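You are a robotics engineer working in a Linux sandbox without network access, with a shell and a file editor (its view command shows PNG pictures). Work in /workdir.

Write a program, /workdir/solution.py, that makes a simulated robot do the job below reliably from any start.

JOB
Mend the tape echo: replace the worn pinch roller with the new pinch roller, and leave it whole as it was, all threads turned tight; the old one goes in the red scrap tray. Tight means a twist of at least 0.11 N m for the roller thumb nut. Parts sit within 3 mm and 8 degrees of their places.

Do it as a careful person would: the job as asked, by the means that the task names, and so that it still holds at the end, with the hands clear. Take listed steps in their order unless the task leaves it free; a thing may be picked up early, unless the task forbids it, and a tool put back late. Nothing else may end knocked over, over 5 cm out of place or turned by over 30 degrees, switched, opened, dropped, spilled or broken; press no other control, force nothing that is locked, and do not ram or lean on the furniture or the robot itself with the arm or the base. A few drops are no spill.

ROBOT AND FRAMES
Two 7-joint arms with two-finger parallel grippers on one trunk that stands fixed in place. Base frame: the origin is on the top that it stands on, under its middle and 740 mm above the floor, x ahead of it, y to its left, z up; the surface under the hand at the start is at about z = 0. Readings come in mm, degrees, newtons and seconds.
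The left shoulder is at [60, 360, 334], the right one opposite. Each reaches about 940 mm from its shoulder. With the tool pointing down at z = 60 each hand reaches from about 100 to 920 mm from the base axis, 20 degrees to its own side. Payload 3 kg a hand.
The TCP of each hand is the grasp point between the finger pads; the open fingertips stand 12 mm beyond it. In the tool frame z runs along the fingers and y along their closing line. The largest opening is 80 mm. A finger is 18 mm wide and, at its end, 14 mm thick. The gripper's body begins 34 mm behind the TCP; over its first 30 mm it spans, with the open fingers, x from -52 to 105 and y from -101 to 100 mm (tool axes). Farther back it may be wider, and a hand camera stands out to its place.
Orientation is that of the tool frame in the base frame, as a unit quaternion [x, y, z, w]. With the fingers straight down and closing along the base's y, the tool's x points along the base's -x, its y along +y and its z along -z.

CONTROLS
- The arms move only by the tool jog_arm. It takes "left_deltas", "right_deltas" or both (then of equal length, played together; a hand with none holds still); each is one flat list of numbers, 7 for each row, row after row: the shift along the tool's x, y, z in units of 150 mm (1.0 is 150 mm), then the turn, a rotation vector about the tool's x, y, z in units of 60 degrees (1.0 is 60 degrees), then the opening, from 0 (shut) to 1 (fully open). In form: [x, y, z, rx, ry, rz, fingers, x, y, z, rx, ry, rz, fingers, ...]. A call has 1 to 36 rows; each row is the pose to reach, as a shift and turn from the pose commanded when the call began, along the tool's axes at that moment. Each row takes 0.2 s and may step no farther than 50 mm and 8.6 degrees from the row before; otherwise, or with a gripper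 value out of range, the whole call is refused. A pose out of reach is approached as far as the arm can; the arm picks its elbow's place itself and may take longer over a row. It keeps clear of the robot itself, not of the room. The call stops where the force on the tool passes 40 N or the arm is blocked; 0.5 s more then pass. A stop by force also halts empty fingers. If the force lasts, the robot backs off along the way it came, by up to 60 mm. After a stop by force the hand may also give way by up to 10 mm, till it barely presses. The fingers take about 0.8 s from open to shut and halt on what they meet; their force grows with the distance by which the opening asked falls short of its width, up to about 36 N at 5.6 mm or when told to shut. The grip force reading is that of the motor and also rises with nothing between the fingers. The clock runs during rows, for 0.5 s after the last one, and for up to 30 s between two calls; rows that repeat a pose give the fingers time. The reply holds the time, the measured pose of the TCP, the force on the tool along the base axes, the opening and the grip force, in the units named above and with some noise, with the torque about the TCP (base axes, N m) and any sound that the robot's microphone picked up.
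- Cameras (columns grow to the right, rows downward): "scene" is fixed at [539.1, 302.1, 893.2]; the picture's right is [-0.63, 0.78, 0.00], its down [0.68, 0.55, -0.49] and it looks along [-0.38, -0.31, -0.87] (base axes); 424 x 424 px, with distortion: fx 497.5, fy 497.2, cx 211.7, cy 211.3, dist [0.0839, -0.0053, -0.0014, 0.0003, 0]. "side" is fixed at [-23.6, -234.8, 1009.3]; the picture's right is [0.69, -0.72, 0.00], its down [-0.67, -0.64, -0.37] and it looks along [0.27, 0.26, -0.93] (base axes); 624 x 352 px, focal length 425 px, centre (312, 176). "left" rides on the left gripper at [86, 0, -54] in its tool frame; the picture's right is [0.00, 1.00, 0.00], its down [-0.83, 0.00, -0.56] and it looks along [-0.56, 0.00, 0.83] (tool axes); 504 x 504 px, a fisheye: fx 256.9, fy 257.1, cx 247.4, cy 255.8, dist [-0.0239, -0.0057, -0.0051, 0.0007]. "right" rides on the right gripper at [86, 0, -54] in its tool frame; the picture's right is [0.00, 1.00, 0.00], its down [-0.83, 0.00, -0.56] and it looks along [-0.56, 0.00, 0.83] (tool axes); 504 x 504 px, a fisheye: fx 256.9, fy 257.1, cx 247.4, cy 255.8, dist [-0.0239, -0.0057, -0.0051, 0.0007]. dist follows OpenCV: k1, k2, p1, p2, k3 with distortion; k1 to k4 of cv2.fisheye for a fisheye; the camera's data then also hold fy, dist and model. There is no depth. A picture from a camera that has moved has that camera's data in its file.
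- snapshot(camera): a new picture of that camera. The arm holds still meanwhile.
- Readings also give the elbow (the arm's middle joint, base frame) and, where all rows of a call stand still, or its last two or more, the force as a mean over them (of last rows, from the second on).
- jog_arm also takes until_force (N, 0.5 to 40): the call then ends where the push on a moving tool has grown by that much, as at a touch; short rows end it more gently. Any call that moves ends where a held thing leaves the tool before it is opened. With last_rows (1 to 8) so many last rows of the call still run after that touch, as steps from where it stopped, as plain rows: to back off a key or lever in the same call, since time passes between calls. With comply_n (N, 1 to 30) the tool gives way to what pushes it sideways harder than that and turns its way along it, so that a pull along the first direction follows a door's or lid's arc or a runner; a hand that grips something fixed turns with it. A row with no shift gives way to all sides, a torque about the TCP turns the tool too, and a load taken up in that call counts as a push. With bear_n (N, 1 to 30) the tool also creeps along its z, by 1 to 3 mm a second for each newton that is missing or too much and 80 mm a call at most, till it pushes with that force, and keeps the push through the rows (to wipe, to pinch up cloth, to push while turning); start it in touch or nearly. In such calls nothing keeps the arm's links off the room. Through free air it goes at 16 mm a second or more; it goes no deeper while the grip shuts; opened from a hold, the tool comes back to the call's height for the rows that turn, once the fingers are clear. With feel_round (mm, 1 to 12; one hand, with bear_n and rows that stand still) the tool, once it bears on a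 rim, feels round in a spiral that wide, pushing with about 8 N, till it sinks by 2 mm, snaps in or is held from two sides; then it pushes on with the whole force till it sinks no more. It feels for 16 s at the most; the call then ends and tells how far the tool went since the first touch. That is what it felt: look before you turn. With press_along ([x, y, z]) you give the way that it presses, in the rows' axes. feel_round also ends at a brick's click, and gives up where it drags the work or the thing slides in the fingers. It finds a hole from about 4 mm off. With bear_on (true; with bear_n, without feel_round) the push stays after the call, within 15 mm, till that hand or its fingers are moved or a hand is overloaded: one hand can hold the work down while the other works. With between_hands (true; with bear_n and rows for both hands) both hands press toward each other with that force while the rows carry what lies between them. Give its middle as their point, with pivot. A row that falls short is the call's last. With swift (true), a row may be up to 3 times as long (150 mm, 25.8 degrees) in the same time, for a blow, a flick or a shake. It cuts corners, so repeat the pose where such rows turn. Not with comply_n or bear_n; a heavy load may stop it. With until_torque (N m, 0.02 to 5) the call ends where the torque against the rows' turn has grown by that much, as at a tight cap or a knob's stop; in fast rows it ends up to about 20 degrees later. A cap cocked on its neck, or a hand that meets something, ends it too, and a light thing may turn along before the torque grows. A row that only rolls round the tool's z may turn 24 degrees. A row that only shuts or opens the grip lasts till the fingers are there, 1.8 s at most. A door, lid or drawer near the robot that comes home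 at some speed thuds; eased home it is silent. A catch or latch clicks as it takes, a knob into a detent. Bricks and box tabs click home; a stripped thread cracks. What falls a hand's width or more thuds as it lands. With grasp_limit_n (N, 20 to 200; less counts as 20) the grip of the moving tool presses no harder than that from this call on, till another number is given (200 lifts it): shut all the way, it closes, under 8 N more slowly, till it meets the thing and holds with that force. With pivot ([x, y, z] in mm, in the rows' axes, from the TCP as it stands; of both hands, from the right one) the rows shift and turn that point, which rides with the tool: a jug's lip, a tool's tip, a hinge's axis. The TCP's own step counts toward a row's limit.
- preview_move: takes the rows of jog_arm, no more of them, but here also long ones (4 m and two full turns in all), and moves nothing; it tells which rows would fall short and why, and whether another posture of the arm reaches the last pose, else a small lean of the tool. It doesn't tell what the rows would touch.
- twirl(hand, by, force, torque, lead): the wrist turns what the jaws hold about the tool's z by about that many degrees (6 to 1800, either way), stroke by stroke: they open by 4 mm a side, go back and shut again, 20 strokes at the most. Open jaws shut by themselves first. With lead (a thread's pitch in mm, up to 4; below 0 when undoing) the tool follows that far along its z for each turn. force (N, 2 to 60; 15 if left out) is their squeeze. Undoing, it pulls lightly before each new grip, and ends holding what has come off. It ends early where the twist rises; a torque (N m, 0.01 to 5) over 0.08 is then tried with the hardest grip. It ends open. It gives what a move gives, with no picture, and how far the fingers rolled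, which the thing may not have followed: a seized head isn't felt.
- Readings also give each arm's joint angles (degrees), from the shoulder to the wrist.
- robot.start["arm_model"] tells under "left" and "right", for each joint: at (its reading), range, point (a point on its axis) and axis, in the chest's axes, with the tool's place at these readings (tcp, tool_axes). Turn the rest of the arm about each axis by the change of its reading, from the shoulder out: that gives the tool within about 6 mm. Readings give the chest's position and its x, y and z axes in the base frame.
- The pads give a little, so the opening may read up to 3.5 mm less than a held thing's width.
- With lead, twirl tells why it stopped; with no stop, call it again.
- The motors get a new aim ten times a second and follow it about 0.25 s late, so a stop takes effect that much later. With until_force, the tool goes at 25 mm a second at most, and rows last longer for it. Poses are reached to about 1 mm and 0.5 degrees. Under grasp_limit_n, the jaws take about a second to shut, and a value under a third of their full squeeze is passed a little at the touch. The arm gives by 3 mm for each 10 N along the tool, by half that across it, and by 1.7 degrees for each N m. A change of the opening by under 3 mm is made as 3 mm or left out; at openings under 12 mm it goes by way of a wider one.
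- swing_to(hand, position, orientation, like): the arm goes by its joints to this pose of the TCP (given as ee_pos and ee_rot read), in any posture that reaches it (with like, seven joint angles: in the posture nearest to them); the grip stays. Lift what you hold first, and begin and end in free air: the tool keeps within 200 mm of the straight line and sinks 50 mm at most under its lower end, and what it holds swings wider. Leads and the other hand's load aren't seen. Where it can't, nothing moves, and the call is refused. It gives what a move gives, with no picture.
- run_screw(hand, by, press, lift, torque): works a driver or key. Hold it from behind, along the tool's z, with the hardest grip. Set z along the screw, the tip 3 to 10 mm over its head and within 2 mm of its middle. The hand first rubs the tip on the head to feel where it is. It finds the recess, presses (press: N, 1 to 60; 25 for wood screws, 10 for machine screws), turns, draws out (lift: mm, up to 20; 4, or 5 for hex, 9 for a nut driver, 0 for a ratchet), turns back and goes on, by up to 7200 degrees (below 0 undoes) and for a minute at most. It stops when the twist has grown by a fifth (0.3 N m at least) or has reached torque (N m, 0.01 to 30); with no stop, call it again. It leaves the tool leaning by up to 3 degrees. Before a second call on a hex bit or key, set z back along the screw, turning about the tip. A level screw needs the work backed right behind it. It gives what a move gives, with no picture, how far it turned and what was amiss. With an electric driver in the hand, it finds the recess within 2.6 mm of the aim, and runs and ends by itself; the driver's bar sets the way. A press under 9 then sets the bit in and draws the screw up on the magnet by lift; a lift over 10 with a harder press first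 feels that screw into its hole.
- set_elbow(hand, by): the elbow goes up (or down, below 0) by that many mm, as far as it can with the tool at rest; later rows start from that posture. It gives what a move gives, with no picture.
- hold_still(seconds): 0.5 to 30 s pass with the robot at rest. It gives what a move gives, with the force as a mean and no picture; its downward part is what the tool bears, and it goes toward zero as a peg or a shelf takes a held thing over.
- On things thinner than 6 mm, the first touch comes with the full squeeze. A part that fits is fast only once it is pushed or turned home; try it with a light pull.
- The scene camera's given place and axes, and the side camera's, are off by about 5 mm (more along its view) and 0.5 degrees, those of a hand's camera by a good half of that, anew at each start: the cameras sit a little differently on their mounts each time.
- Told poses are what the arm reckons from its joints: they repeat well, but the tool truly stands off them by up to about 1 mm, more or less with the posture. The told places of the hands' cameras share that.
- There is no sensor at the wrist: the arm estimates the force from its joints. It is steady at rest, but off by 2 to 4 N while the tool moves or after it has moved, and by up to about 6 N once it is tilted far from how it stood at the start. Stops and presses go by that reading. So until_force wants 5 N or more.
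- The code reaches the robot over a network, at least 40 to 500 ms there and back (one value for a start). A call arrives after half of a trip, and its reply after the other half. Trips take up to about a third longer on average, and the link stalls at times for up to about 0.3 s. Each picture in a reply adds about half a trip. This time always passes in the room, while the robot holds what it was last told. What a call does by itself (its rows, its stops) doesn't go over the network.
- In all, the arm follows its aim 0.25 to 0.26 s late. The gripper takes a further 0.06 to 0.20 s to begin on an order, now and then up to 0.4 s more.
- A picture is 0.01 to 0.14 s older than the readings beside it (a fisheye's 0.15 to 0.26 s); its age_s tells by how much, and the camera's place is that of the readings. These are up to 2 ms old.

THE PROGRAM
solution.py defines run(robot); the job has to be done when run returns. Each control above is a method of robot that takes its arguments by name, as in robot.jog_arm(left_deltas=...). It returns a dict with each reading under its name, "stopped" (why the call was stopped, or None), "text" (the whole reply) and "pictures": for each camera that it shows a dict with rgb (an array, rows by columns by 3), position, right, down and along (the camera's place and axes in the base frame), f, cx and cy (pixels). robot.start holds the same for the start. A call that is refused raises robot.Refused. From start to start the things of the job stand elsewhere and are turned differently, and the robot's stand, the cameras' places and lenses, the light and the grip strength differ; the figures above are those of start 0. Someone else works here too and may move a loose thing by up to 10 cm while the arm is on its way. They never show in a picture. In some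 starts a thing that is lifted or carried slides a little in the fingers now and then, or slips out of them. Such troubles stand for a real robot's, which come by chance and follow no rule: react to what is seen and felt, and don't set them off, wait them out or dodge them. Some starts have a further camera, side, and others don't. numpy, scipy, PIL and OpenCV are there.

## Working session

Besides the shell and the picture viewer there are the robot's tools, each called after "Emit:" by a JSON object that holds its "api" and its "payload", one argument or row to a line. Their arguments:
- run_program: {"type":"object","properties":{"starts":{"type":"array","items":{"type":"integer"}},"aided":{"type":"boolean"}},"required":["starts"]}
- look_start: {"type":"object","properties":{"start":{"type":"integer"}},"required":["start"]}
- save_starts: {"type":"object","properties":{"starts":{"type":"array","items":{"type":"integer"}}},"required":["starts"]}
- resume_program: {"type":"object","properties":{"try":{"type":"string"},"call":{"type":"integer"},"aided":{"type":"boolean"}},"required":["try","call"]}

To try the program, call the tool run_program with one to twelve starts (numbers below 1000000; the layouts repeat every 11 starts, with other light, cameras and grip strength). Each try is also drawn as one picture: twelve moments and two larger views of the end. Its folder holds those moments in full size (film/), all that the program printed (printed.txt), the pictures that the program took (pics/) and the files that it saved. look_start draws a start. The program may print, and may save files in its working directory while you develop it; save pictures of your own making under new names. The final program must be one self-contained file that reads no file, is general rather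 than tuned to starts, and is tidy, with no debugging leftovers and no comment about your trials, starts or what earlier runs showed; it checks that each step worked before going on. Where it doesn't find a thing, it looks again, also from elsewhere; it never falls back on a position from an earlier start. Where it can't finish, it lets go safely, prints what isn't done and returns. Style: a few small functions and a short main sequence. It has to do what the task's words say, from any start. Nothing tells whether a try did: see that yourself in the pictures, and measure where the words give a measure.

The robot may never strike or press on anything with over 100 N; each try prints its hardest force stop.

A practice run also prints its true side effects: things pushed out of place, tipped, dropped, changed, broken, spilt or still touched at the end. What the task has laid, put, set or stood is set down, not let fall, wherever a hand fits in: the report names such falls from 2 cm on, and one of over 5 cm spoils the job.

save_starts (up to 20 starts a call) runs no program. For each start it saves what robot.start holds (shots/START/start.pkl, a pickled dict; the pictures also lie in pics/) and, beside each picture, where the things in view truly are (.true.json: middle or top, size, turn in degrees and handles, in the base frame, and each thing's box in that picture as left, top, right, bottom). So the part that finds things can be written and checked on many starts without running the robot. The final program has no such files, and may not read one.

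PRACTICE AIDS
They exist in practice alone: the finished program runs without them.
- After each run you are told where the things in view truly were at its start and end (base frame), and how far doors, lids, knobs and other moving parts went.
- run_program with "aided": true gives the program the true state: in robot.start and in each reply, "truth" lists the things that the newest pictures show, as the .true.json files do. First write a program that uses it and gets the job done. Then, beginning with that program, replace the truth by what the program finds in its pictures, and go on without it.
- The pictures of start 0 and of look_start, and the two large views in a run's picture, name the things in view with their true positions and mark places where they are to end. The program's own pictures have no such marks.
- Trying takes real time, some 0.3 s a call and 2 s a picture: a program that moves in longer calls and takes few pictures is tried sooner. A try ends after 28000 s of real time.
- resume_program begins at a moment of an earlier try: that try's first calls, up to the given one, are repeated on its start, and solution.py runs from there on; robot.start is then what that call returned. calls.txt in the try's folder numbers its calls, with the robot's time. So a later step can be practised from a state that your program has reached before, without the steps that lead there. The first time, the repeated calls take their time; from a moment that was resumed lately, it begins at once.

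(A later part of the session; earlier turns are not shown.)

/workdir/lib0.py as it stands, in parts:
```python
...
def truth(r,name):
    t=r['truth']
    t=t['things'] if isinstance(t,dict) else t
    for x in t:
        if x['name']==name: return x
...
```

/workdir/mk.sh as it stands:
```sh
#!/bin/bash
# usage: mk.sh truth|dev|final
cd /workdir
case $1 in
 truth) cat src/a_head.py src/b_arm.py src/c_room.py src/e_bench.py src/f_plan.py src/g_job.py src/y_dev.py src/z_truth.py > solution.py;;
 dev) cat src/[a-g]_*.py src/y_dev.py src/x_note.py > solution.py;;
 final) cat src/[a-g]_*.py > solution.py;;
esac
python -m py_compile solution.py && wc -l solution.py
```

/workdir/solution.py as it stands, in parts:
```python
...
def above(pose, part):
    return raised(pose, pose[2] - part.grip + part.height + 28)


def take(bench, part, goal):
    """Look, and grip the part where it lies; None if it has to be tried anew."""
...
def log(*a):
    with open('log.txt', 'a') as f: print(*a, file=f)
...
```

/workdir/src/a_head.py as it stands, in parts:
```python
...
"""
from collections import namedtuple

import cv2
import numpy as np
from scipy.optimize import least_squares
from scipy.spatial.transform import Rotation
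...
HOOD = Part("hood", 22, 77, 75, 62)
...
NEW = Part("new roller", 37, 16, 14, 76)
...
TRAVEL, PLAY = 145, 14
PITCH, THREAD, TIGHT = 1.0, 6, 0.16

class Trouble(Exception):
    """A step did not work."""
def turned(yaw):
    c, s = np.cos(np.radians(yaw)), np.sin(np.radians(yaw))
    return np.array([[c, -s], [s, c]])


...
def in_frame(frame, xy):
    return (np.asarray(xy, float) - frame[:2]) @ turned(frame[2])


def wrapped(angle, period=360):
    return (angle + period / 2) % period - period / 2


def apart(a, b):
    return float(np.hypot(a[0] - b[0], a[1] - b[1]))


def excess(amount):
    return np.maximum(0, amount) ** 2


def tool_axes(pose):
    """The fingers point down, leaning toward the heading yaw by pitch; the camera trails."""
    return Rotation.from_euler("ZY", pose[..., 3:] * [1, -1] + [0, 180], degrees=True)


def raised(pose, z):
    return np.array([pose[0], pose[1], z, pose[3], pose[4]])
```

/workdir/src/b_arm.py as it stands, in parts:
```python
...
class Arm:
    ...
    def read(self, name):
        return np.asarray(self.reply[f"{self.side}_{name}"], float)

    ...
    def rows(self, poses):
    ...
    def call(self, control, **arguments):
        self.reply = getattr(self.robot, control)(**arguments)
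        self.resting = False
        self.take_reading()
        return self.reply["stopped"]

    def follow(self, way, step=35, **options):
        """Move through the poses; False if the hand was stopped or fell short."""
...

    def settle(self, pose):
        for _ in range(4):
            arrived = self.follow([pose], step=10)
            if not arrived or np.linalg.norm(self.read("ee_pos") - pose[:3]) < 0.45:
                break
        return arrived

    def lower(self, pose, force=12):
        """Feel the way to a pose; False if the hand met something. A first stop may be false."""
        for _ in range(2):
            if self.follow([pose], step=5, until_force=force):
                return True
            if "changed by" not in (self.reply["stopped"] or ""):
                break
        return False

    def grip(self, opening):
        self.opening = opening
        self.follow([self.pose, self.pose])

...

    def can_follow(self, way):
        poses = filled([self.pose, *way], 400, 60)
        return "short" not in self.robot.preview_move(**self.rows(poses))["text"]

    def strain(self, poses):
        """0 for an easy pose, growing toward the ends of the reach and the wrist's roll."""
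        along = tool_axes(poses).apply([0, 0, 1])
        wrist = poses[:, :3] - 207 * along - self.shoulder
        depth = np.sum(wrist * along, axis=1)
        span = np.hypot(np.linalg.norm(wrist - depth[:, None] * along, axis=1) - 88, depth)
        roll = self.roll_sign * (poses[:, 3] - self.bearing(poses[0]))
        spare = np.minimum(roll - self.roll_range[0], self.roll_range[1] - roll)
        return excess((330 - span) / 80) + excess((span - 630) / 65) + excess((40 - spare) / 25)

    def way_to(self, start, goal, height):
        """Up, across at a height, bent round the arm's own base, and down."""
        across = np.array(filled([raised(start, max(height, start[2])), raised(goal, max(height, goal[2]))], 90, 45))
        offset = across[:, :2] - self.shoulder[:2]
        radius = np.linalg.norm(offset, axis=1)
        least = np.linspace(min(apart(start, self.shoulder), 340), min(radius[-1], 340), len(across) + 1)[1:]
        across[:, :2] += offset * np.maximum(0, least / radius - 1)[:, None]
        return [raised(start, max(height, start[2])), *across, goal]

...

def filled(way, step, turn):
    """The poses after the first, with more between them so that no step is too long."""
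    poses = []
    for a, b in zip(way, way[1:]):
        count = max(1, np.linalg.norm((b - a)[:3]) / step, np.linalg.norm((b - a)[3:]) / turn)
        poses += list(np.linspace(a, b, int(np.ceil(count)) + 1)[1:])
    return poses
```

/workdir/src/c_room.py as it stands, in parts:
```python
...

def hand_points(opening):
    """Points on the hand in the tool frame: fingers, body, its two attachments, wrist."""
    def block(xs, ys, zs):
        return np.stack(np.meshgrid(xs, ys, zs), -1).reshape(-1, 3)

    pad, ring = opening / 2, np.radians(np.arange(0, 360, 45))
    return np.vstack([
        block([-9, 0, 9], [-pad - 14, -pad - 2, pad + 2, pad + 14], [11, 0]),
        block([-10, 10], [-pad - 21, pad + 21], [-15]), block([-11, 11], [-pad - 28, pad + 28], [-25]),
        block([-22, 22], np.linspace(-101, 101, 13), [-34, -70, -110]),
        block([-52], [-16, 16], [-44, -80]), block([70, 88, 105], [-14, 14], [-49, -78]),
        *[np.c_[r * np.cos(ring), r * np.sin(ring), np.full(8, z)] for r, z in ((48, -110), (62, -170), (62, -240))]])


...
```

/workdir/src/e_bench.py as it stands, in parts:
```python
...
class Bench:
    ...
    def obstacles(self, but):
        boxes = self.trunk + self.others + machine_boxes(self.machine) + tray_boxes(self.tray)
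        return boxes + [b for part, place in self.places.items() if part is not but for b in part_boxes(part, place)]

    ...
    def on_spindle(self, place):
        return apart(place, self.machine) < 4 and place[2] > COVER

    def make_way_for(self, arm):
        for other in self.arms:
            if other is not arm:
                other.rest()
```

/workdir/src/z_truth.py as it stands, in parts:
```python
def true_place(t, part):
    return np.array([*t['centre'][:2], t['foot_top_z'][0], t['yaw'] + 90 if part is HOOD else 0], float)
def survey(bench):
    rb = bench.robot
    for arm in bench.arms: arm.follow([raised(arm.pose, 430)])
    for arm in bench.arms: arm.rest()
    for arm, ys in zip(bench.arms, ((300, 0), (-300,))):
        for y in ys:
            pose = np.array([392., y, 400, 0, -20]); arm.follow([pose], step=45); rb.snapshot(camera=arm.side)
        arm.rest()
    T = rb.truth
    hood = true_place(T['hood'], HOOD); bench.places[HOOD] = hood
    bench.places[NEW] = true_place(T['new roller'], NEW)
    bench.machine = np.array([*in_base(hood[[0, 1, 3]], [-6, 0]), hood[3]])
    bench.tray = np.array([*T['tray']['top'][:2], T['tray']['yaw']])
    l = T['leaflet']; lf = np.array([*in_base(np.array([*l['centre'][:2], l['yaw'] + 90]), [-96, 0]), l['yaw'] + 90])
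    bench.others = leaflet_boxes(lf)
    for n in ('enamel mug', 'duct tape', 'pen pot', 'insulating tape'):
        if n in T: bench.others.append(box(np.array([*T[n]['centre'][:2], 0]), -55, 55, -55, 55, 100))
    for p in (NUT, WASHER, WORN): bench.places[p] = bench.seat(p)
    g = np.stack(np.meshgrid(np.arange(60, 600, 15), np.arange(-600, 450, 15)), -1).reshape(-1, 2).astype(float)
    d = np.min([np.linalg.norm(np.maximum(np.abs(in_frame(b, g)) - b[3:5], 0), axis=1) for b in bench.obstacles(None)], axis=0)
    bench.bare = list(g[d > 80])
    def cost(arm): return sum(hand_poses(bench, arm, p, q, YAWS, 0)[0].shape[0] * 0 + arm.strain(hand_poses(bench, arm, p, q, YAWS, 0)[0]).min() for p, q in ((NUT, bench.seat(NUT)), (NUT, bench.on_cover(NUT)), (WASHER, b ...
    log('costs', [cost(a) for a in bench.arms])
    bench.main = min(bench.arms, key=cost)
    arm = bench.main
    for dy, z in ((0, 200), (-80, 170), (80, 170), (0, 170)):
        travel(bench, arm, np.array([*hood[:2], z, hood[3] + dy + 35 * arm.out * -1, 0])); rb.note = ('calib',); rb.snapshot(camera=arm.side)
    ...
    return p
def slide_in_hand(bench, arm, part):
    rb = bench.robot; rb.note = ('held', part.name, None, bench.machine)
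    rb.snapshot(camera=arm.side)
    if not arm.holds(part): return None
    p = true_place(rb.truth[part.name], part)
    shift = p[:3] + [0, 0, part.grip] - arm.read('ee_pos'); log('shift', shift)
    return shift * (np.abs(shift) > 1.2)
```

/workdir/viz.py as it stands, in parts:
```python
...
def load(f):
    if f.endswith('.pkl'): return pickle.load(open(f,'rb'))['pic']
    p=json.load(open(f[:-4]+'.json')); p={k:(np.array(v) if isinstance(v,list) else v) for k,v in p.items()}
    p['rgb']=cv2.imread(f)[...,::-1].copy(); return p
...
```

```bash
cd /workdir; python - <<'E'
s=open('src/b_arm.py').read()
old=s[s.index('    def settle(self'):s.index('    def lower(')]
s=s.replace(old,'')
old=s[s.index('    def can_follow'):s.index('    def strain')]
s=s.replace(old,'''    def can_follow(self, way):
        poses = filled([self.pose, *way], 30, 10)
        poses = poses[::-(len(poses) // 36 + 1)][::-1]
        return "short" not in self.robot.preview_move(**self.rows(poses))["text"]

''')
old=s[s.index('    def way_to('):s.index('def filled')]
s=s.replace(old,'''    def across(self, start, goal):
        """Closely spaced poses from start to goal, bent round the arm's own base."""
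        poses = np.array([start, *filled([start, goal], 20, 7)])
        offset = poses[:, :2] - self.shoulder[:2]
        radius = np.linalg.norm(offset, axis=1)
        least = np.linspace(min(radius[0], 340), min(radius[-1], 340), len(poses))
        poses[:, :2] += offset * np.maximum(0, least / radius - 1)[:, None]
        return poses

    def lift_elbow(self):
        """The elbow wanders sideways over many moves, toward the walls and the trunk."""
        with suppress(self.robot.Refused):
            self.call("set_elbow", hand=self.side, by=300)

    def rest(self):
        """Stand high in front of the own shoulder, out of the other arm's way."""
        if not self.resting:
            self.follow([raised(self.pose, max(self.pose[2], 340))])
            self.call("swing_to", hand=self.side, position=[340, self.shoulder[1] + 30 * self.out, 620],
                      orientation=[0, 1, 0, 0], like=REST_POSTURE)
            self.resting = True


''')
open('src/b_arm.py','w').write(s)
s=open('src/a_head.py').read()
s=s.replace('from collections import namedtuple\n','from collections import namedtuple\nfrom contextlib import suppress\n').replace('PITCH, THREAD, TIGHT','REST_POSTURE = [0, -42, 0, 112, 0, 110, 0]\nPITCH, THREAD, TIGHT')
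open('src/a_head.py','w').write(s)
s=open('src/c_room.py').read()
s=s[:s.index('def hand_points')]+'''def hand_points(opening, held=None):
    """Points in the tool frame on the fingers, the body, its two attachments, the wrist and the load."""
    def block(xs, ys, zs):
        return np.stack(np.meshgrid(xs, ys, zs), -1).reshape(-1, 3)

    def ring(radius, z):
        return np.c_[radius * around(16), np.full(16, z)]

    pad = opening / 2
    return np.vstack([
        block([-9, 0, 9], [-pad - 14, -pad - 2, pad + 2, pad + 14], [11, 0]),
        block([-10, 10], [-pad - 21, pad + 21], [-15]), block([-11, 11], [-pad - 28, pad + 28], [-25]),
        block([-22, 22], np.linspace(-101, 101, 13), [-34, -50, -70, -110]),
        block([-52], [-16, 0, 16], [-42, -54, -66, -80]), block([-37], [-16, 16], [-42]),
        block([50, 70, 88, 105], [-14, 14], [-49, -64, -78]), ring(48, -110), ring(62, -170), ring(62, -240),
        *[ring(radius, held.grip) for radius in ([20, 40, 60] if held is HOOD else [held.width / 2] if held else [])]])


def gaps(poses, points, boxes):
    """For each box, how far each point of each pose lies beside it, and how far above it."""
    points = points @ tool_axes(poses).as_matrix().transpose(0, 2, 1) + poses[:, None, :3]
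    for b in boxes:
        beside = np.maximum(np.abs(in_frame(b, points[..., :2])) - b[3:5], 0)
        yield np.linalg.norm(beside, axis=2), points[..., 2] - b[5]


def clearance(poses, points, boxes):
    """For each pose, the least distance from the boxes; 0 in touch or inside."""
    return np.min([np.hypot(beside, np.maximum(over, 0)).min(axis=1) for beside, over in gaps(poses, points, boxes)], axis=0)


def headroom(poses, points, boxes, margin=14):
    """For each pose, how far it has to rise to clear the boxes under it."""
    return np.max([np.where(beside < margin, margin - over, -1e3).max(axis=1) for beside, over in gaps(poses, points, boxes)], axis=0)
'''
open('src/c_room.py','w').write(s)
s=open('src/a_head.py').read()
s=s.replace('def excess','''def around(count):
    angles = np.linspace(0, 2 * np.pi, count, endpoint=False)
    return np.c_[np.cos(angles), np.sin(angles)]


def excess''')
open('src/a_head.py','w').write(s)
E
cat > src/f_plan.py <<'E'


# ---------------------------------------------------------------- choosing a hand and its way

Leg = namedtuple("Leg", "cost arm take give goal")
YAWS = np.arange(-300, 301, 6.0)


def holding_poses(bench, arm, part, place, yaws, pitch=0):
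    """The poses that hold the part at a place, and how awkward each is."""
    z = place[2] + part.grip + 7 * abs(np.sin(np.radians(pitch)))
    poses = np.array([[*place[:2], z, yaw, pitch] for yaw in yaws])
    boxes = [b for b in bench.obstacles(part) + bench.trunk if b[5] > place[2] + 1 and apart(b, place) < 500]
    room = clearance(poses, hand_points(part.width + PLAY), boxes)
    return poses, arm.strain(poses) + excess((20 - room) / 17) + 5 * (room < 0.5)


def way_between(bench, arm, start, goal, held=None):
    """Poses from over the start to over the goal: high when empty, low with a load."""
    poses = arm.across(start, goal)
    boxes = bench.obstacles(held) + bench.trunk[:2]
    needed = poses[:, 2] + headroom(poses, hand_points(arm.opening, held), boxes)
    poses[:, 2] = np.maximum(maximum_filter1d(needed, 3), held.grip + 28 if held else np.maximum(poses[:, 2], TRAVEL))
    poses[0, 2] = max(poses[0, 2], start[2])
    return list(poses)


def legs(bench, part, goal):
    """Ways for one hand to bring the part to the goal."""
    place = bench.places[part]
    exact = part is HOOD or bench.on_spindle(place) or bench.on_spindle(goal)
    turn = wrapped(goal[3] - place[3]) if part is HOOD else 0
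    for arm in [bench.main] if exact else bench.arms:
        for pitch in [0] if exact else [0, -15, -30, 15]:
            takes, taking = holding_poses(bench, arm, part, place, YAWS, pitch)
            gives, giving = holding_poses(bench, arm, part, goal, YAWS + turn, pitch)
            taking += abs(YAWS - arm.pose[3]) / 3000 + abs(pitch) / 35
            costs = taking[:, None] + giving + abs(YAWS[:, None] - YAWS) / (0.01 if part is HOOD else 500)
            for some in np.array_split(np.arange(len(YAWS)), 15):
                i, j = np.unravel_index(costs[some].argmin(), costs[some].shape)
                yield Leg(costs[some[i], j], arm, takes[some[i]], gives[j], goal)


def next_leg(bench, part, goals):
    """The easiest leg that the arm can really follow, to one of some goals with a cost each."""
    choices = [leg._replace(cost=leg.cost + cost) for cost, goal in goals for leg in legs(bench, part, goal)]
    for leg in sorted(choices, key=lambda leg: leg.cost)[:40]:
        arm = leg.arm
        bench.make_way_for(arm)
        there = way_between(bench, arm, arm.pose, leg.take)
        on = way_between(bench, arm, leg.take, leg.give, part)
        if leg.cost < 5 and arm.can_follow([*there, leg.take, *on, leg.give]):
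            return leg
    raise Trouble(f"no hand can move the {part.name}")


def travel(bench, arm, goal, held=None):
    """Go over everything in the way, and feel the way down to the goal."""
    bench.make_way_for(arm)
    way = way_between(bench, arm, arm.pose, goal, held)
    return arm.follow(way[:1], step=15) and arm.follow(way[1:], step=25) and arm.lower(goal)


def hood_stands(bench):
    """Bare spots of the table near the hood but away from the other work, with a cost each."""
    hood, stands = bench.places[HOOD], []

    def cost(xy):
        crowding = sum(excess((170 - apart(xy, other)) / 40) for other in (bench.places[NEW], bench.tray))
        return apart(xy, hood) / 300 + crowding + excess((200 - xy[0]) / 100)

    for xy in sorted(bench.bare, key=cost):
        if len(stands) < 8 and all(apart(xy, stand) > 60 for _, stand in stands):
            stands.append((cost(xy), np.array([*xy, 0, hood[3]])))
    return stands
E
sed -i 's/^from scipy.optimize/from scipy.ndimage import maximum_filter1d\nfrom scipy.optimize/' src/a_head.py
python - <<'E'
s=open('/workdir/src/e_bench.py').read()
s=s.replace("boxes = self.trunk + self.others","boxes = self.others")
open('/workdir/src/e_bench.py','w').write(s)
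s=open('/workdir/src/z_truth.py').read()
s=s[:s.index('def slide_in_hand')]
s=s.replace("bench.obstacles(None)]","bench.obstacles(None) + bench.trunk]").replace("hand_poses","holding_poses").replace("    for arm in bench.arms: arm.follow([raised(arm.pose, 430)])\n","")
open('/workdir/src/z_truth.py','w').write(s)
E
cat > tmp/exp.py <<'E'

def _run(robot):
    bench = Bench(robot); survey(bench); arm = bench.main
    leg = next_leg(bench, HOOD, hood_stands(bench))
    arm.opening = 36; travel(bench, arm, above(leg.take, HOOD)); arm.lift_elbow()
    seat = leg.take.copy()
    for k, off in enumerate([(0,0,0),(1.5,0,0),(0,1.5,0),(-2.5,0,0),(0,-2.5,0),(3.5,0,0),(0,3.5,0),(0,0,2),(0,0,4),(2,2,-2),(0,0,0)]):
        p = true_place(robot.truth['hood'], HOOD); seat[:2] = p[:2]
        arm.follow([raised(seat, arm.pose[2])]); arm.lower(raised(seat, p[2] + 75)); arm.grip(0); base = arm.pose.copy()
        arm.follow([raised(base, 160)], step=8)
        g = base + [*(turned(bench.machine[2]) @ off[:2]), 0, off[2], 0]
        arm.follow([raised(g, 150)]); arm.lower(raised(g, 132), force=6); z0 = arm.pose[2]
        arm.call('jog_arm', **arm.rows([arm.pose] * 8), bear_n=30, comply_n=3)
        log('TRIAL', off, 'touch %.1f' % z0, 'end', arm.pose - base, arm.reply.get('heard'), arm.reply['stopped'], robot.truth['hood']['foot_top_z'])
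        if not arm.reply.get('heard'):
            arm.follow([raised(base, 150)]); arm.lower(raised(base, 132), force=6)
            arm.call('jog_arm', **arm.rows([arm.pose] * 8), bear_n=30, comply_n=3)
            log('TRIAL   again', arm.pose - base, arm.reply.get('heard'), arm.reply['stopped'], robot.truth['hood']['foot_top_z'])
        arm.grip(36); arm.follow([raised(arm.pose, 165)]); robot.snapshot(camera=arm.side)
    arm.rest()
E
./mk.sh truth; cat tmp/exp.py >> solution.py
```

```text
593 solution.py
```

Emit:
{"api": "run_program", "payload": {
  "starts": [22,23,24,28,31,32],
  "aided": true
}}

```text
start 22: the program ran to its end; ended at 229 s after 164 calls; force stops 7, the hardest at 101 N; side effects: none; picture: runs/011_start22/film.png
truly, at the start (base frame, mm): tape echo middle [210.0, -76.0, 55.0], turned -102.0 degrees; new pinch roller middle [260.0, -285.0, 8.0], turned 143.0 degrees; green roller hood middle [181.0, -136.0, 101.0], turned -102.0 degrees; red scrap tray inside top [310.0, 207.0, 4.0], turned -76.0 degrees; tape echo leaflet middle [529.0, 24.0, 133.0], turned -91.0 degrees; enamel mug middle [350.0, -550.0, 40.0], turned -102.0 degrees; duct tape middle [520.0, -480.0, 24.0], turned -105.0 degrees; red scrap tray middle [310.0, 207.0, 18.0], turned -76.0 degrees
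truly, at the end (base frame, mm): tape echo middle [210.0, -76.0, 55.0], turned -102.0 degrees; new pinch roller middle [260.0, -285.0, 8.0], turned 143.0 degrees; green roller hood middle [180.0, -136.0, 101.0], turned -103.0 degrees; red scrap tray inside top [310.0, 207.0, 4.0], turned -76.0 degrees

start 23: the program ran to its end; ended at 208 s after 172 calls; force stops 10, the hardest at 112 N; side effects: none; picture: runs/011_start23/film.png
truly, at the start (base frame, mm): tape echo middle [246.0, 23.0, 55.0], turned -74.0 degrees; new pinch roller middle [204.0, -281.0, 8.0], turned 53.0 degrees; green roller hood middle [248.0, -44.0, 101.0], turned -74.0 degrees; red scrap tray inside top [274.0, 339.0, 4.0], turned -101.0 degrees; tape echo leaflet middle [560.0, 70.0, 133.0], turned -89.0 degrees; duct tape middle [520.0, -380.0, 24.0], turned -105.0 degrees; pen pot middle [510.0, 470.0, 49.0], turned -71.0 degrees; red scrap tray middle [274.0, 339.0, 18.0], turned -101.0 degrees; enamel mug middle [350.0, -450.0, 40.0], turned -102.0 degrees
truly, at the end (base frame, mm): tape echo middle [246.0, 23.0, 55.0], turned -74.0 degrees; new pinch roller middle [204.0, -281.0, 8.0], turned 53.0 degrees; green roller hood middle [248.0, -44.0, 101.0], turned -75.0 degrees; red scrap tray inside top [274.0, 339.0, 4.0], turned -101.0 degrees

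start 24: the program ran to its end; ended at 243 s after 179 calls; force stops 8, the hardest at 103 N; side effects: none; picture: runs/011_start24/film.png
truly, at the start (base frame, mm): tape echo middle [271.0, 105.0, 55.0], turned -84.0 degrees; new pinch roller middle [116.0, 8.0, 8.0], turned -71.0 degrees; green roller hood middle [262.0, 39.0, 101.0], turned -84.0 degrees; red scrap tray inside top [246.0, 380.0, 4.0], turned -91.0 degrees; tape echo leaflet middle [513.0, 77.0, 133.0], turned -89.0 degrees; pen pot middle [510.0, 520.0, 49.0], turned -71.0 degrees
truly, at the end (base frame, mm): tape echo middle [270.0, 103.0, 55.0], turned -84.0 degrees; new pinch roller middle [116.0, 8.0, 8.0], turned -71.0 degrees; green roller hood middle [261.0, 37.0, 101.0], turned -85.0 degrees; red scrap tray inside top [246.0, 380.0, 4.0], turned -91.0 degrees

start 28: the program ran to its end; ended at 259 s after 172 calls; force stops 10, the hardest at 73 N; side effects: none; picture: runs/011_start28/film.png
truly, at the start (base frame, mm): tape echo middle [214.0, 14.0, 55.0], turned -100.0 degrees; new pinch roller middle [250.0, -244.0, 8.0], turned -177.0 degrees; green roller hood middle [187.0, -48.0, 101.0], turned -100.0 degrees; red scrap tray inside top [211.0, 255.0, 4.0], turned -102.0 degrees; duct tape middle [570.0, -430.0, 24.0], turned -105.0 degrees; enamel mug middle [400.0, -500.0, 40.0], turned -102.0 degrees; tape echo leaflet middle [509.0, -64.0, 133.0], turned -104.0 degrees; pen pot middle [560.0, 420.0, 49.0], turned -71.0 degrees
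truly, at the end (base frame, mm): tape echo middle [212.0, 15.0, 55.0], turned -101.0 degrees; new pinch roller middle [250.0, -244.0, 8.0], turned -177.0 degrees; green roller hood middle [185.0, -46.0, 101.0], turned -101.0 degrees; red scrap tray inside top [211.0, 255.0, 4.0], turned -102.0 degrees

start 31: the program ran to its end; ended at 205 s after 164 calls; force stops 7, the hardest at 77 N; side effects: none; picture: runs/011_start31/film.png
truly, at the start (base frame, mm): tape echo middle [284.0, -148.0, 55.0], turned -82.0 degrees; new pinch roller middle [121.0, -70.0, 8.0], turned 126.0 degrees; green roller hood middle [277.0, -215.0, 101.0], turned -82.0 degrees; red scrap tray inside top [93.0, 150.0, 4.0], turned -92.0 degrees; enamel mug middle [350.0, -550.0, 40.0], turned -102.0 degrees; tape echo leaflet middle [542.0, -30.0, 133.0], turned -87.0 degrees; duct tape middle [520.0, -480.0, 24.0], turned -105.0 degrees
truly, at the end (base frame, mm): tape echo middle [284.0, -148.0, 55.0], turned -82.0 degrees; new pinch roller middle [121.0, -70.0, 8.0], turned 126.0 degrees; green roller hood middle [277.0, -215.0, 101.0], turned -82.0 degrees; red scrap tray inside top [93.0, 150.0, 4.0], turned -92.0 degrees

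start 32: the program ran to its end; ended at 262 s after 168 calls; force stops 7, the hardest at 83 N; side effects: none; picture: runs/011_start32/film.png
truly, at the start (base frame, mm): tape echo middle [285.0, -99.0, 55.0], turned -68.0 degrees; new pinch roller middle [224.0, -381.0, 8.0], turned 20.0 degrees; green roller hood middle [294.0, -165.0, 101.0], turned -68.0 degrees; red scrap tray inside top [199.0, 195.0, 4.0], turned -103.0 degrees; tape echo leaflet middle [563.0, -184.0, 133.0], turned -88.0 degrees; enamel mug middle [350.0, -600.0, 40.0], turned -102.0 degrees; duct tape middle [520.0, -530.0, 24.0], turned -105.0 degrees
truly, at the end (base frame, mm): tape echo middle [285.0, -99.0, 55.0], turned -68.0 degrees; new pinch roller middle [224.0, -381.0, 8.0], turned 20.0 degrees; green roller hood middle [294.0, -165.0, 101.0], turned -68.0 degrees; red scrap tray inside top [199.0, 195.0, 4.0], turned -103.0 degrees
```

```bash
cd /workdir; for s in 22 23 31; do grep TRIAL runs/011_start$s/log.txt | cut -c1-170; echo; done; awk '$1>=1 && $1<=52' runs/011_start23/log.txt | sed 's/_run_module_as_main>//; s/_run_code>//; s/op .* F/F/' | cut -c1-230 | grep -v "^ "
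```

```text
TRIAL (0, 0, 0) touch 138.1 end [ 0.1 -0.8 -0.  -0.1  0.3] snap None [62.0, 139.0]
TRIAL (1.5, 0, 0) touch 139.0 end [ 0.1 -0.3 -0.4 -0.   0.3] snap None [62.0, 139.0]
TRIAL (0, 1.5, 0) touch 137.8 end [ 0.2  0.  -0.3  0.  -0.3] snap None [62.0, 139.0]
TRIAL (-2.5, 0, 0) touch 139.3 end [0.2 0.1 0.1 0.  0.2] snap None [62.0, 139.0]
TRIAL (0, -2.5, 0) touch 142.6 end [ 0.3 -0.  -0.3 -0.2  0. ] snap None [62.0, 139.0]
TRIAL (3.5, 0, 0) touch 141.9 end [-0.1 -0.3 -0.2 -0.3  0.3] snap None [62.0, 139.0]
TRIAL (0, 3.5, 0) touch 138.6 end [ 0.2 -0.1 -0.8  0.3 -0.1] snap None [62.0, 139.0]
TRIAL (0, 0, 2) touch 141.9 end [ 0.   0.  -0.7  1.8  0.1] snap None [62.0, 139.0]
TRIAL (0, 0, 4) touch 143.1 end [ 0.7 -1.3  5.7  4.  -0.1] None None [68.0, 145.0]
TRIAL   again [-0.1 -0.3 -0.5  0.  -0.1] snap None [62.0, 139.0]
TRIAL (2, 2, -2) touch 139.0 end [ 0.3 -0.1 -0.1 -2.3  0.1] snap None [62.0, 139.0]
TRIAL (0, 0, 0) touch 138.9 end [ 0.1 -0.3 -0.2 -0.2  0.3] snap None [62.0, 139.0]

TRIAL (0, 0, 0) touch 138.0 end [ 0.3  0.3 -0.7  0.2  0.3] snap None [62.0, 139.0]
TRIAL (1.5, 0, 0) touch 138.6 end [ 0.2  0.4 -0.4  0.   0.4] snap None [62.0, 139.0]
TRIAL (0, 1.5, 0) touch 138.6 end [ 0.2  0.2 -0.6  0.2  0.5] snap None [62.0, 139.0]
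TRIAL (-2.5, 0, 0) touch 138.9 end [-0.2  0.1 -0.2 -0.1  0.5] snap None [62.0, 139.0]
TRIAL (0, -2.5, 0) touch 137.1 end [ 0.3 -0.4 -0.2  0.1  0.1] None None [62.0, 139.0]
TRIAL   again [ 0.2 -0.5 -0.7  0.1  0.4] None None [62.0, 139.0]
TRIAL (3.5, 0, 0) touch 139.3 end [ 0.6  0.1 -0.6  0.   0.5] snap None [62.0, 139.0]
TRIAL (0, 3.5, 0) touch 142.4 end [ 0.1  0.3 -1.1  0.   0.5] snap None [62.0, 139.0]
TRIAL (0, 0, 2) touch 141.3 end [ 0.4 -0.2 -0.5  2.2  0.3] snap None [62.0, 139.0]
TRIAL (0, 0, 4) touch 142.9 end [0.1 0.8 5.8 4.2 0.3] None None [68.0, 145.0]
TRIAL   again [ 0.  -0.  -0.5 -0.  -0.1] snap None [62.0, 139.0]
TRIAL (2, 2, -2) touch 141.7 end [ 0.3  0.2 -0.7 -1.6  0.4] snap None [62.0, 139.0]
TRIAL (0, 0, 0) touch 136.8 end [ 0.3  0.1 -0.1  0.   0.4] None None [62.0, 139.0]
TRIAL   again [ 0.3  0.1 -0.2  0.2  0.3] None None [62.0, 139.0]

TRIAL (0, 0, 0) touch 138.2 end [ 0.1 -0.1 -0.  -0.   0. ] snap None [62.0, 139.0]
TRIAL (1.5, 0, 0) touch 138.5 end [ 0.   0.2 -0.2 -0.1  0.3] snap None [62.0, 139.0]
TRIAL (0, 1.5, 0) touch 138.3 end [-0.2  0.1  0.1  0.   0. ] snap None [62.0, 139.0]
TRIAL (-2.5, 0, 0) touch 138.3 end [-0.4 -0.1 -0.5  0.1 -0.1] snap None [62.0, 139.0]
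TRIAL (0, -2.5, 0) touch 138.6 end [-0.1 -0.2 -0.2 -0.1  0.1] snap None [62.0, 139.0]
TRIAL (3.5, 0, 0) touch 141.2 end [ 0.3  0.3 -0.4 -0.2 -0.3] snap None [62.0, 139.0]
TRIAL (0, 3.5, 0) touch 138.3 end [ 0.1  0.2 -0.5 -0.1  0.2] snap None [62.0, 139.0]
TRIAL (0, 0, 2) touch 141.7 end [-0.1  0.2 -0.7  1.9  0.2] snap None [62.0, 139.0]
TRIAL (0, 0, 4) touch 142.7 end [ 0.9 -0.9  5.4  3.9 -0.3] None None [68.0, 145.0]
TRIAL   again [-0.5 -0.2 -1.5 -0.1  1.4] snap None [62.0, 139.0]
TRIAL (2, 2, -2) touch 140.7 end [ 0.1 -0.1 -0.3 -2.1 -0.2] snap None [62.0, 139.0]
TRIAL (0, 0, 0) touch 138.6 end [-0.1  0.4 -0.2  0.  -0.2] snap None [62.0, 139.0]

1 t1 survey>rest>follow jog_a l {'left_deltas': 1} [472.5 221.1 340. ] y-0.0 p0.1 F [1.0, 0.9, -0.3] q [  8 -20  10 138   4  61  16]  
2 t3 survey>rest swing l {'position': [340, np.float64(390.1), 620], 'orientation': [0, 1, 0, 0], 'like': [0, -42, 0, 112, 0, 110, 0]} [340.1 390.6 620.2] y-0.2 p0.1 F [1.0, 2.4, -0.1] q [  1 -41  -4 112  -2 108  -3]  
3 t3 survey>rest>follow jog_a r {'right_deltas': 1} [ 631.9 -268.1  339.8] y-0.0 p-0.0 F [-1.0, 2.1, -3.0] q [  5   5   4 111   0  64   9]  
4 t6 survey>rest swing r {'position': [340, np.float64(-389.9), 620], 'orientation': [0, 1, 0, 0], 'like': [0, -42, 0, 112, 0, 110, 0]} [ 339.9 -390.   620.3] y0.0 p-0.1 F [-0.2, -0.3, -0.4] q [  0 -41  -3 112  -2 109  -3]  
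5 t8 survey>follow jog_a l {'left_deltas': 6} [391.9 300.  398.7] y0.1 p-20.1 F [1.3, 2.4, -1.8] q [  3 -26   4 133   4  94   6]  
6 snap left survey 
7 t10 survey>follow jog_a l {'left_deltas': 7} [392.8  -0.3 398.9] y0.1 p-20.3 F [0.3, 2.4, -2.0] q [ 16  -3  25 110  14  88  39]  
8 snap left survey 
9 t10 survey>rest>follow jog_a l {'left_deltas': 1} [392.6   0.1 399. ] y0.1 p-20.1 F [0.2, 2.4, -1.9] q [ 16  -3  25 110  14  88  39]  
10 t12 survey>rest swing l {'position': [340, np.float64(390.1), 620], 'orientation': [0, 1, 0, 0], 'like': [0, -42, 0, 112, 0, 110, 0]} [339.7 391.2 620.3] y0.2 p0.3 F [0.0, 0.8, -0.6] q [  0 -41  -3 112  -2 108  -3]  
11 t14 survey>follow jog_a r {'right_deltas': 6} [ 392.1 -299.2  399.9] y-0.0 p-20.0 F [-0.8, -0.7, 0.4] q [  3 -26   5 133   4  94   6]  
12 snap right survey 
13 t15 survey>rest>follow jog_a r {'right_deltas': 1} [ 392.  -299.4  400. ] y0.1 p-19.9 F [-1.1, -0.8, 0.2] q [  3 -27   5 133   4  93   6]  
14 t17 survey>rest swing r {'position': [340, np.float64(-389.9), 620], 'orientation': [0, 1, 0, 0], 'like': [0, -42, 0, 112, 0, 110, 0]} [ 339.7 -390.5  620.1] y-0.1 p-0.1 F [-1.1, -1.1, -0.3] q [  0 -41  -3 112  -2 109  -3]  
15 t18 survey>travel>follow jog_a r {'right_deltas': 1} [ 339.8 -390.5  620.2] y-0.1 p-0.2 F [-1.8, -0.6, 0.0] q [  0 -41  -3 112  -2 109  -3]  
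16 t23 survey>travel>follow jog_a r {'right_deltas': 22} [ 274.  -111.5  289.8] y40.1 p0.0 F [-0.1, -0.6, -0.3] q [ 26 -41  24 160  18  60  -5]  
17 t25 survey>travel>follow jog_a r {'right_deltas': 6} [248.2 -43.3 199.8] y51.2 p-0.0 F [-0.6, -1.1, 1.1] q [ 28 -21  34 160  18  40  -5]  
18 t26 survey>travel>lower>follow jog_a r {'right_deltas': 1, 'until_force': 12} [248.2 -43.4 199.8] y51.1 p0.1 F [-0.5, -1.1, 1.0] q [ 28 -21  34 160  18  39  -5]  
19 snap right survey ('calib',)
20 t27 survey>travel>follow jog_a r {'right_deltas': 1} [248.2 -43.5 199.8] y51.1 p0.1 F [-0.5, -1.1, 1.0] q [ 28 -21  34 160  18  39  -5]  
21 t30 survey>travel>follow jog_a r {'right_deltas': 12} [248.2 -44.1 169.8] y-29.2 p-0.1 F [-0.1, -0.4, 0.4] q [ 12 -20  52 160  28  35  69]  
22 t30 survey>travel>lower>follow jog_a r {'right_deltas': 1, 'until_force': 12} [248.3 -44.2 170. ] y-29.1 p-0.1 F [0.1, -0.8, 0.6] q [ 12 -20  52 160  28  35  69]  
23 snap right survey ('calib',)
24 t31 survey>travel>follow jog_a r {'right_deltas': 1} [248.3 -44.2 170. ] y-29.1 p-0.1 F [0.2, -1.0, 0.6] q [ 12 -20  52 160  28  35  69]  
25 t36 survey>travel>follow jog_a r {'right_deltas': 22} [247.7 -43.7 169.9] y124.3 p0.2 F [-0.9, -0.9, -1.0] q [ 38 -14  24 162  11  32 -73]  
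26 t37 survey>travel>follow jog_a r {'right_deltas': 1} [247.8 -43.7 169.8] y130.9 p-0.1 F [-2.0, -1.5, 0.5] q [ 38 -14  23 161  10  32 -79]  
27 t38 survey>travel>lower>follow jog_a r {'right_deltas': 1, 'until_force': 12} [247.9 -44.4 170.4] y130.8 p-0.1 F [-2.1, -1.2, 1.0] q [ 39 -14  23 162  10  32 -79]  
28 snap right survey ('calib',)
29 t39 survey>travel>follow jog_a r {'right_deltas': 1} [247.9 -44.2 170.2] y130.8 p-0.1 F [-1.7, -1.9, 0.6] q [ 38 -14  23 161  10  32 -79]  
30 t42 survey>travel>follow jog_a r {'right_deltas': 12} [248.6 -43.7 169.9] y51.0 p-0.1 F [-2.3, -0.3, -0.6] q [ 25 -16  38 161  18  33  -4]  
31 t43 survey>travel>lower>follow jog_a r {'right_deltas': 1, 'until_force': 12} [248.5 -43.6 169.8] y51.2 p-0.1 F [-2.3, -0.3, -0.7] q [ 25 -16  38 161  18  33  -5]  
32 snap right survey ('calib',)
33 preview {'right_deltas': 25} ok
34 t44 travel>follow jog_a r {'right_deltas': 1} [248.4 -43.7 169.7] y51.2 p-0.1 F [-2.1, -0.4, 0.1] q [ 25 -16  38 161  18  33  -5]  
35 t46 travel>follow jog_a r {'right_deltas': 5} [247.5 -44.2 167.8] y17.7 p0.1 F [-1.9, 1.3, 0.8] q [ 20 -17  44 161  21  33  27]  
36 t47 travel>lower>follow jog_a r {'right_deltas': 1, 'until_force': 12} [247.5 -44.2 167.8] y17.9 p0.1 F [-1.9, 1.3, 0.8] q [ 20 -17  44 161  21  33  26]  
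37 t48 lift_elbow set_e r {'by': 300} [247.5 -44.2 166.9] y17.9 p0.1 F [-1.6, -0.5, 1.0] q [ 37 -14  24 162  10  32  34]  
38 t49 follow jog_a r {'right_deltas': 1} [248.  -44.  167.1] y18.3 p0.1 F [-3.1, 0.4, -0.2] q [ 38 -14  24 162  11  31  33]  
39 t50 lower>follow jog_a r {'right_deltas': 6, 'until_force': 12} [247.9 -44.1 136.7] y18.3 p0.1 F [-1.0, 0.4, 1.3] q [ 36  -8  25 162   8  25  35]  
40 t52 grip>follow jog_a r {'right_deltas': 2} [247.8 -43.8 136.9] y18.3 p0.1 F [-1.7, 0.6, 1.3] q [ 36  -8  25 162   8  25  36]  
41 t53 follow jog_a r {'right_deltas': 3} [247.8 -44.4 160. ] y18.2 p0.1 F [0.1, 0.6, -2.7] q [ 37 -12  25 162  10  30  34] {'heard': 'pop'} 
42 t53 follow jog_a r {'right_deltas': 1} [247.5 -44.1 150.2] y17.8 p0.0 F [-1.4, -0.1, -1.3] q [ 37 -10  25 162  10  28  35]  
43 t55 lower>follow jog_a r {'right_deltas': 4, 'until_force': 6} [248.7 -43.4 138.1] y17.8 p0.1 F [-1.0, -1.3, 2.8] q [ 36  -8  25 162   8  25  36]  stopped in row 4 (right hand): the force on the tool changed by as much as was a
44 t56 lower>follow jog_a r {'right_deltas': 2, 'until_force': 6} [248.2 -43.6 138. ] y18.2 p0.4 F [-2.1, -0.3, -1.6] q [ 36  -8  26 162   8  25  36]  stopped in row 2 (right hand): the force on the tool changed by as much as was 
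45 t58 _run_code jog_a r {'right_deltas': 8, 'bear_n': 30, 'comply_n': 3} [248.2 -43.6 136.2] y18.4 p0.3 F [-2.3, -4.6, 31.0] q [ 36  -8  26 162   7  25  36] {'heard': 'snap'} 
46 t60 grip>follow jog_a r {'right_deltas': 2} [246.5 -45.2 133.7] y18.3 p0.1 F [-1.9, 1.2, 0.3] q [ 35  -7  26 162   7  24  36]  stopped in row 2 (right hand): the force on the tool passed its limit at 110 N (the readings are fro
47 t61 follow jog_a r {'right_deltas': 1} [246.5 -45.1 164.4] y18.5 p-0.1 F [-1.0, -0.2, -2.2] q [ 37 -14  25 162  11  31  33]  
48 snap right _run_code ('calib',)
49 t62 follow jog_a r {'right_deltas': 1} [248.2 -43.6 164.4] y18.1 p-0.2 F [-1.6, -0.9, -0.8] q [ 37 -13  25 161  11  31  34]  
50 t64 lower>follow jog_a r {'right_deltas': 6, 'until_force': 12} [248.  -44.2 136.9] y18.1 p-0.1 F [-0.3, 0.4, 1.7] q [ 35  -8  26 162   8  25  36]  
51 t65 grip>follow jog_a r {'right_deltas': 2} [247.9 -43.8 137.1] y18.1 p-0.1 F [-0.7, 2.4, 1.9] q [ 35  -8  26 162   8  25  36]  
52 t66 follow jog_a r {'right_deltas': 3} [248.  -44.3 160. ] y18.1 p-0.1 F [-1.4, 1.8, -2.7] q [ 36 -12  25 162  10  30  34] {'heard': 'pop'} 
```

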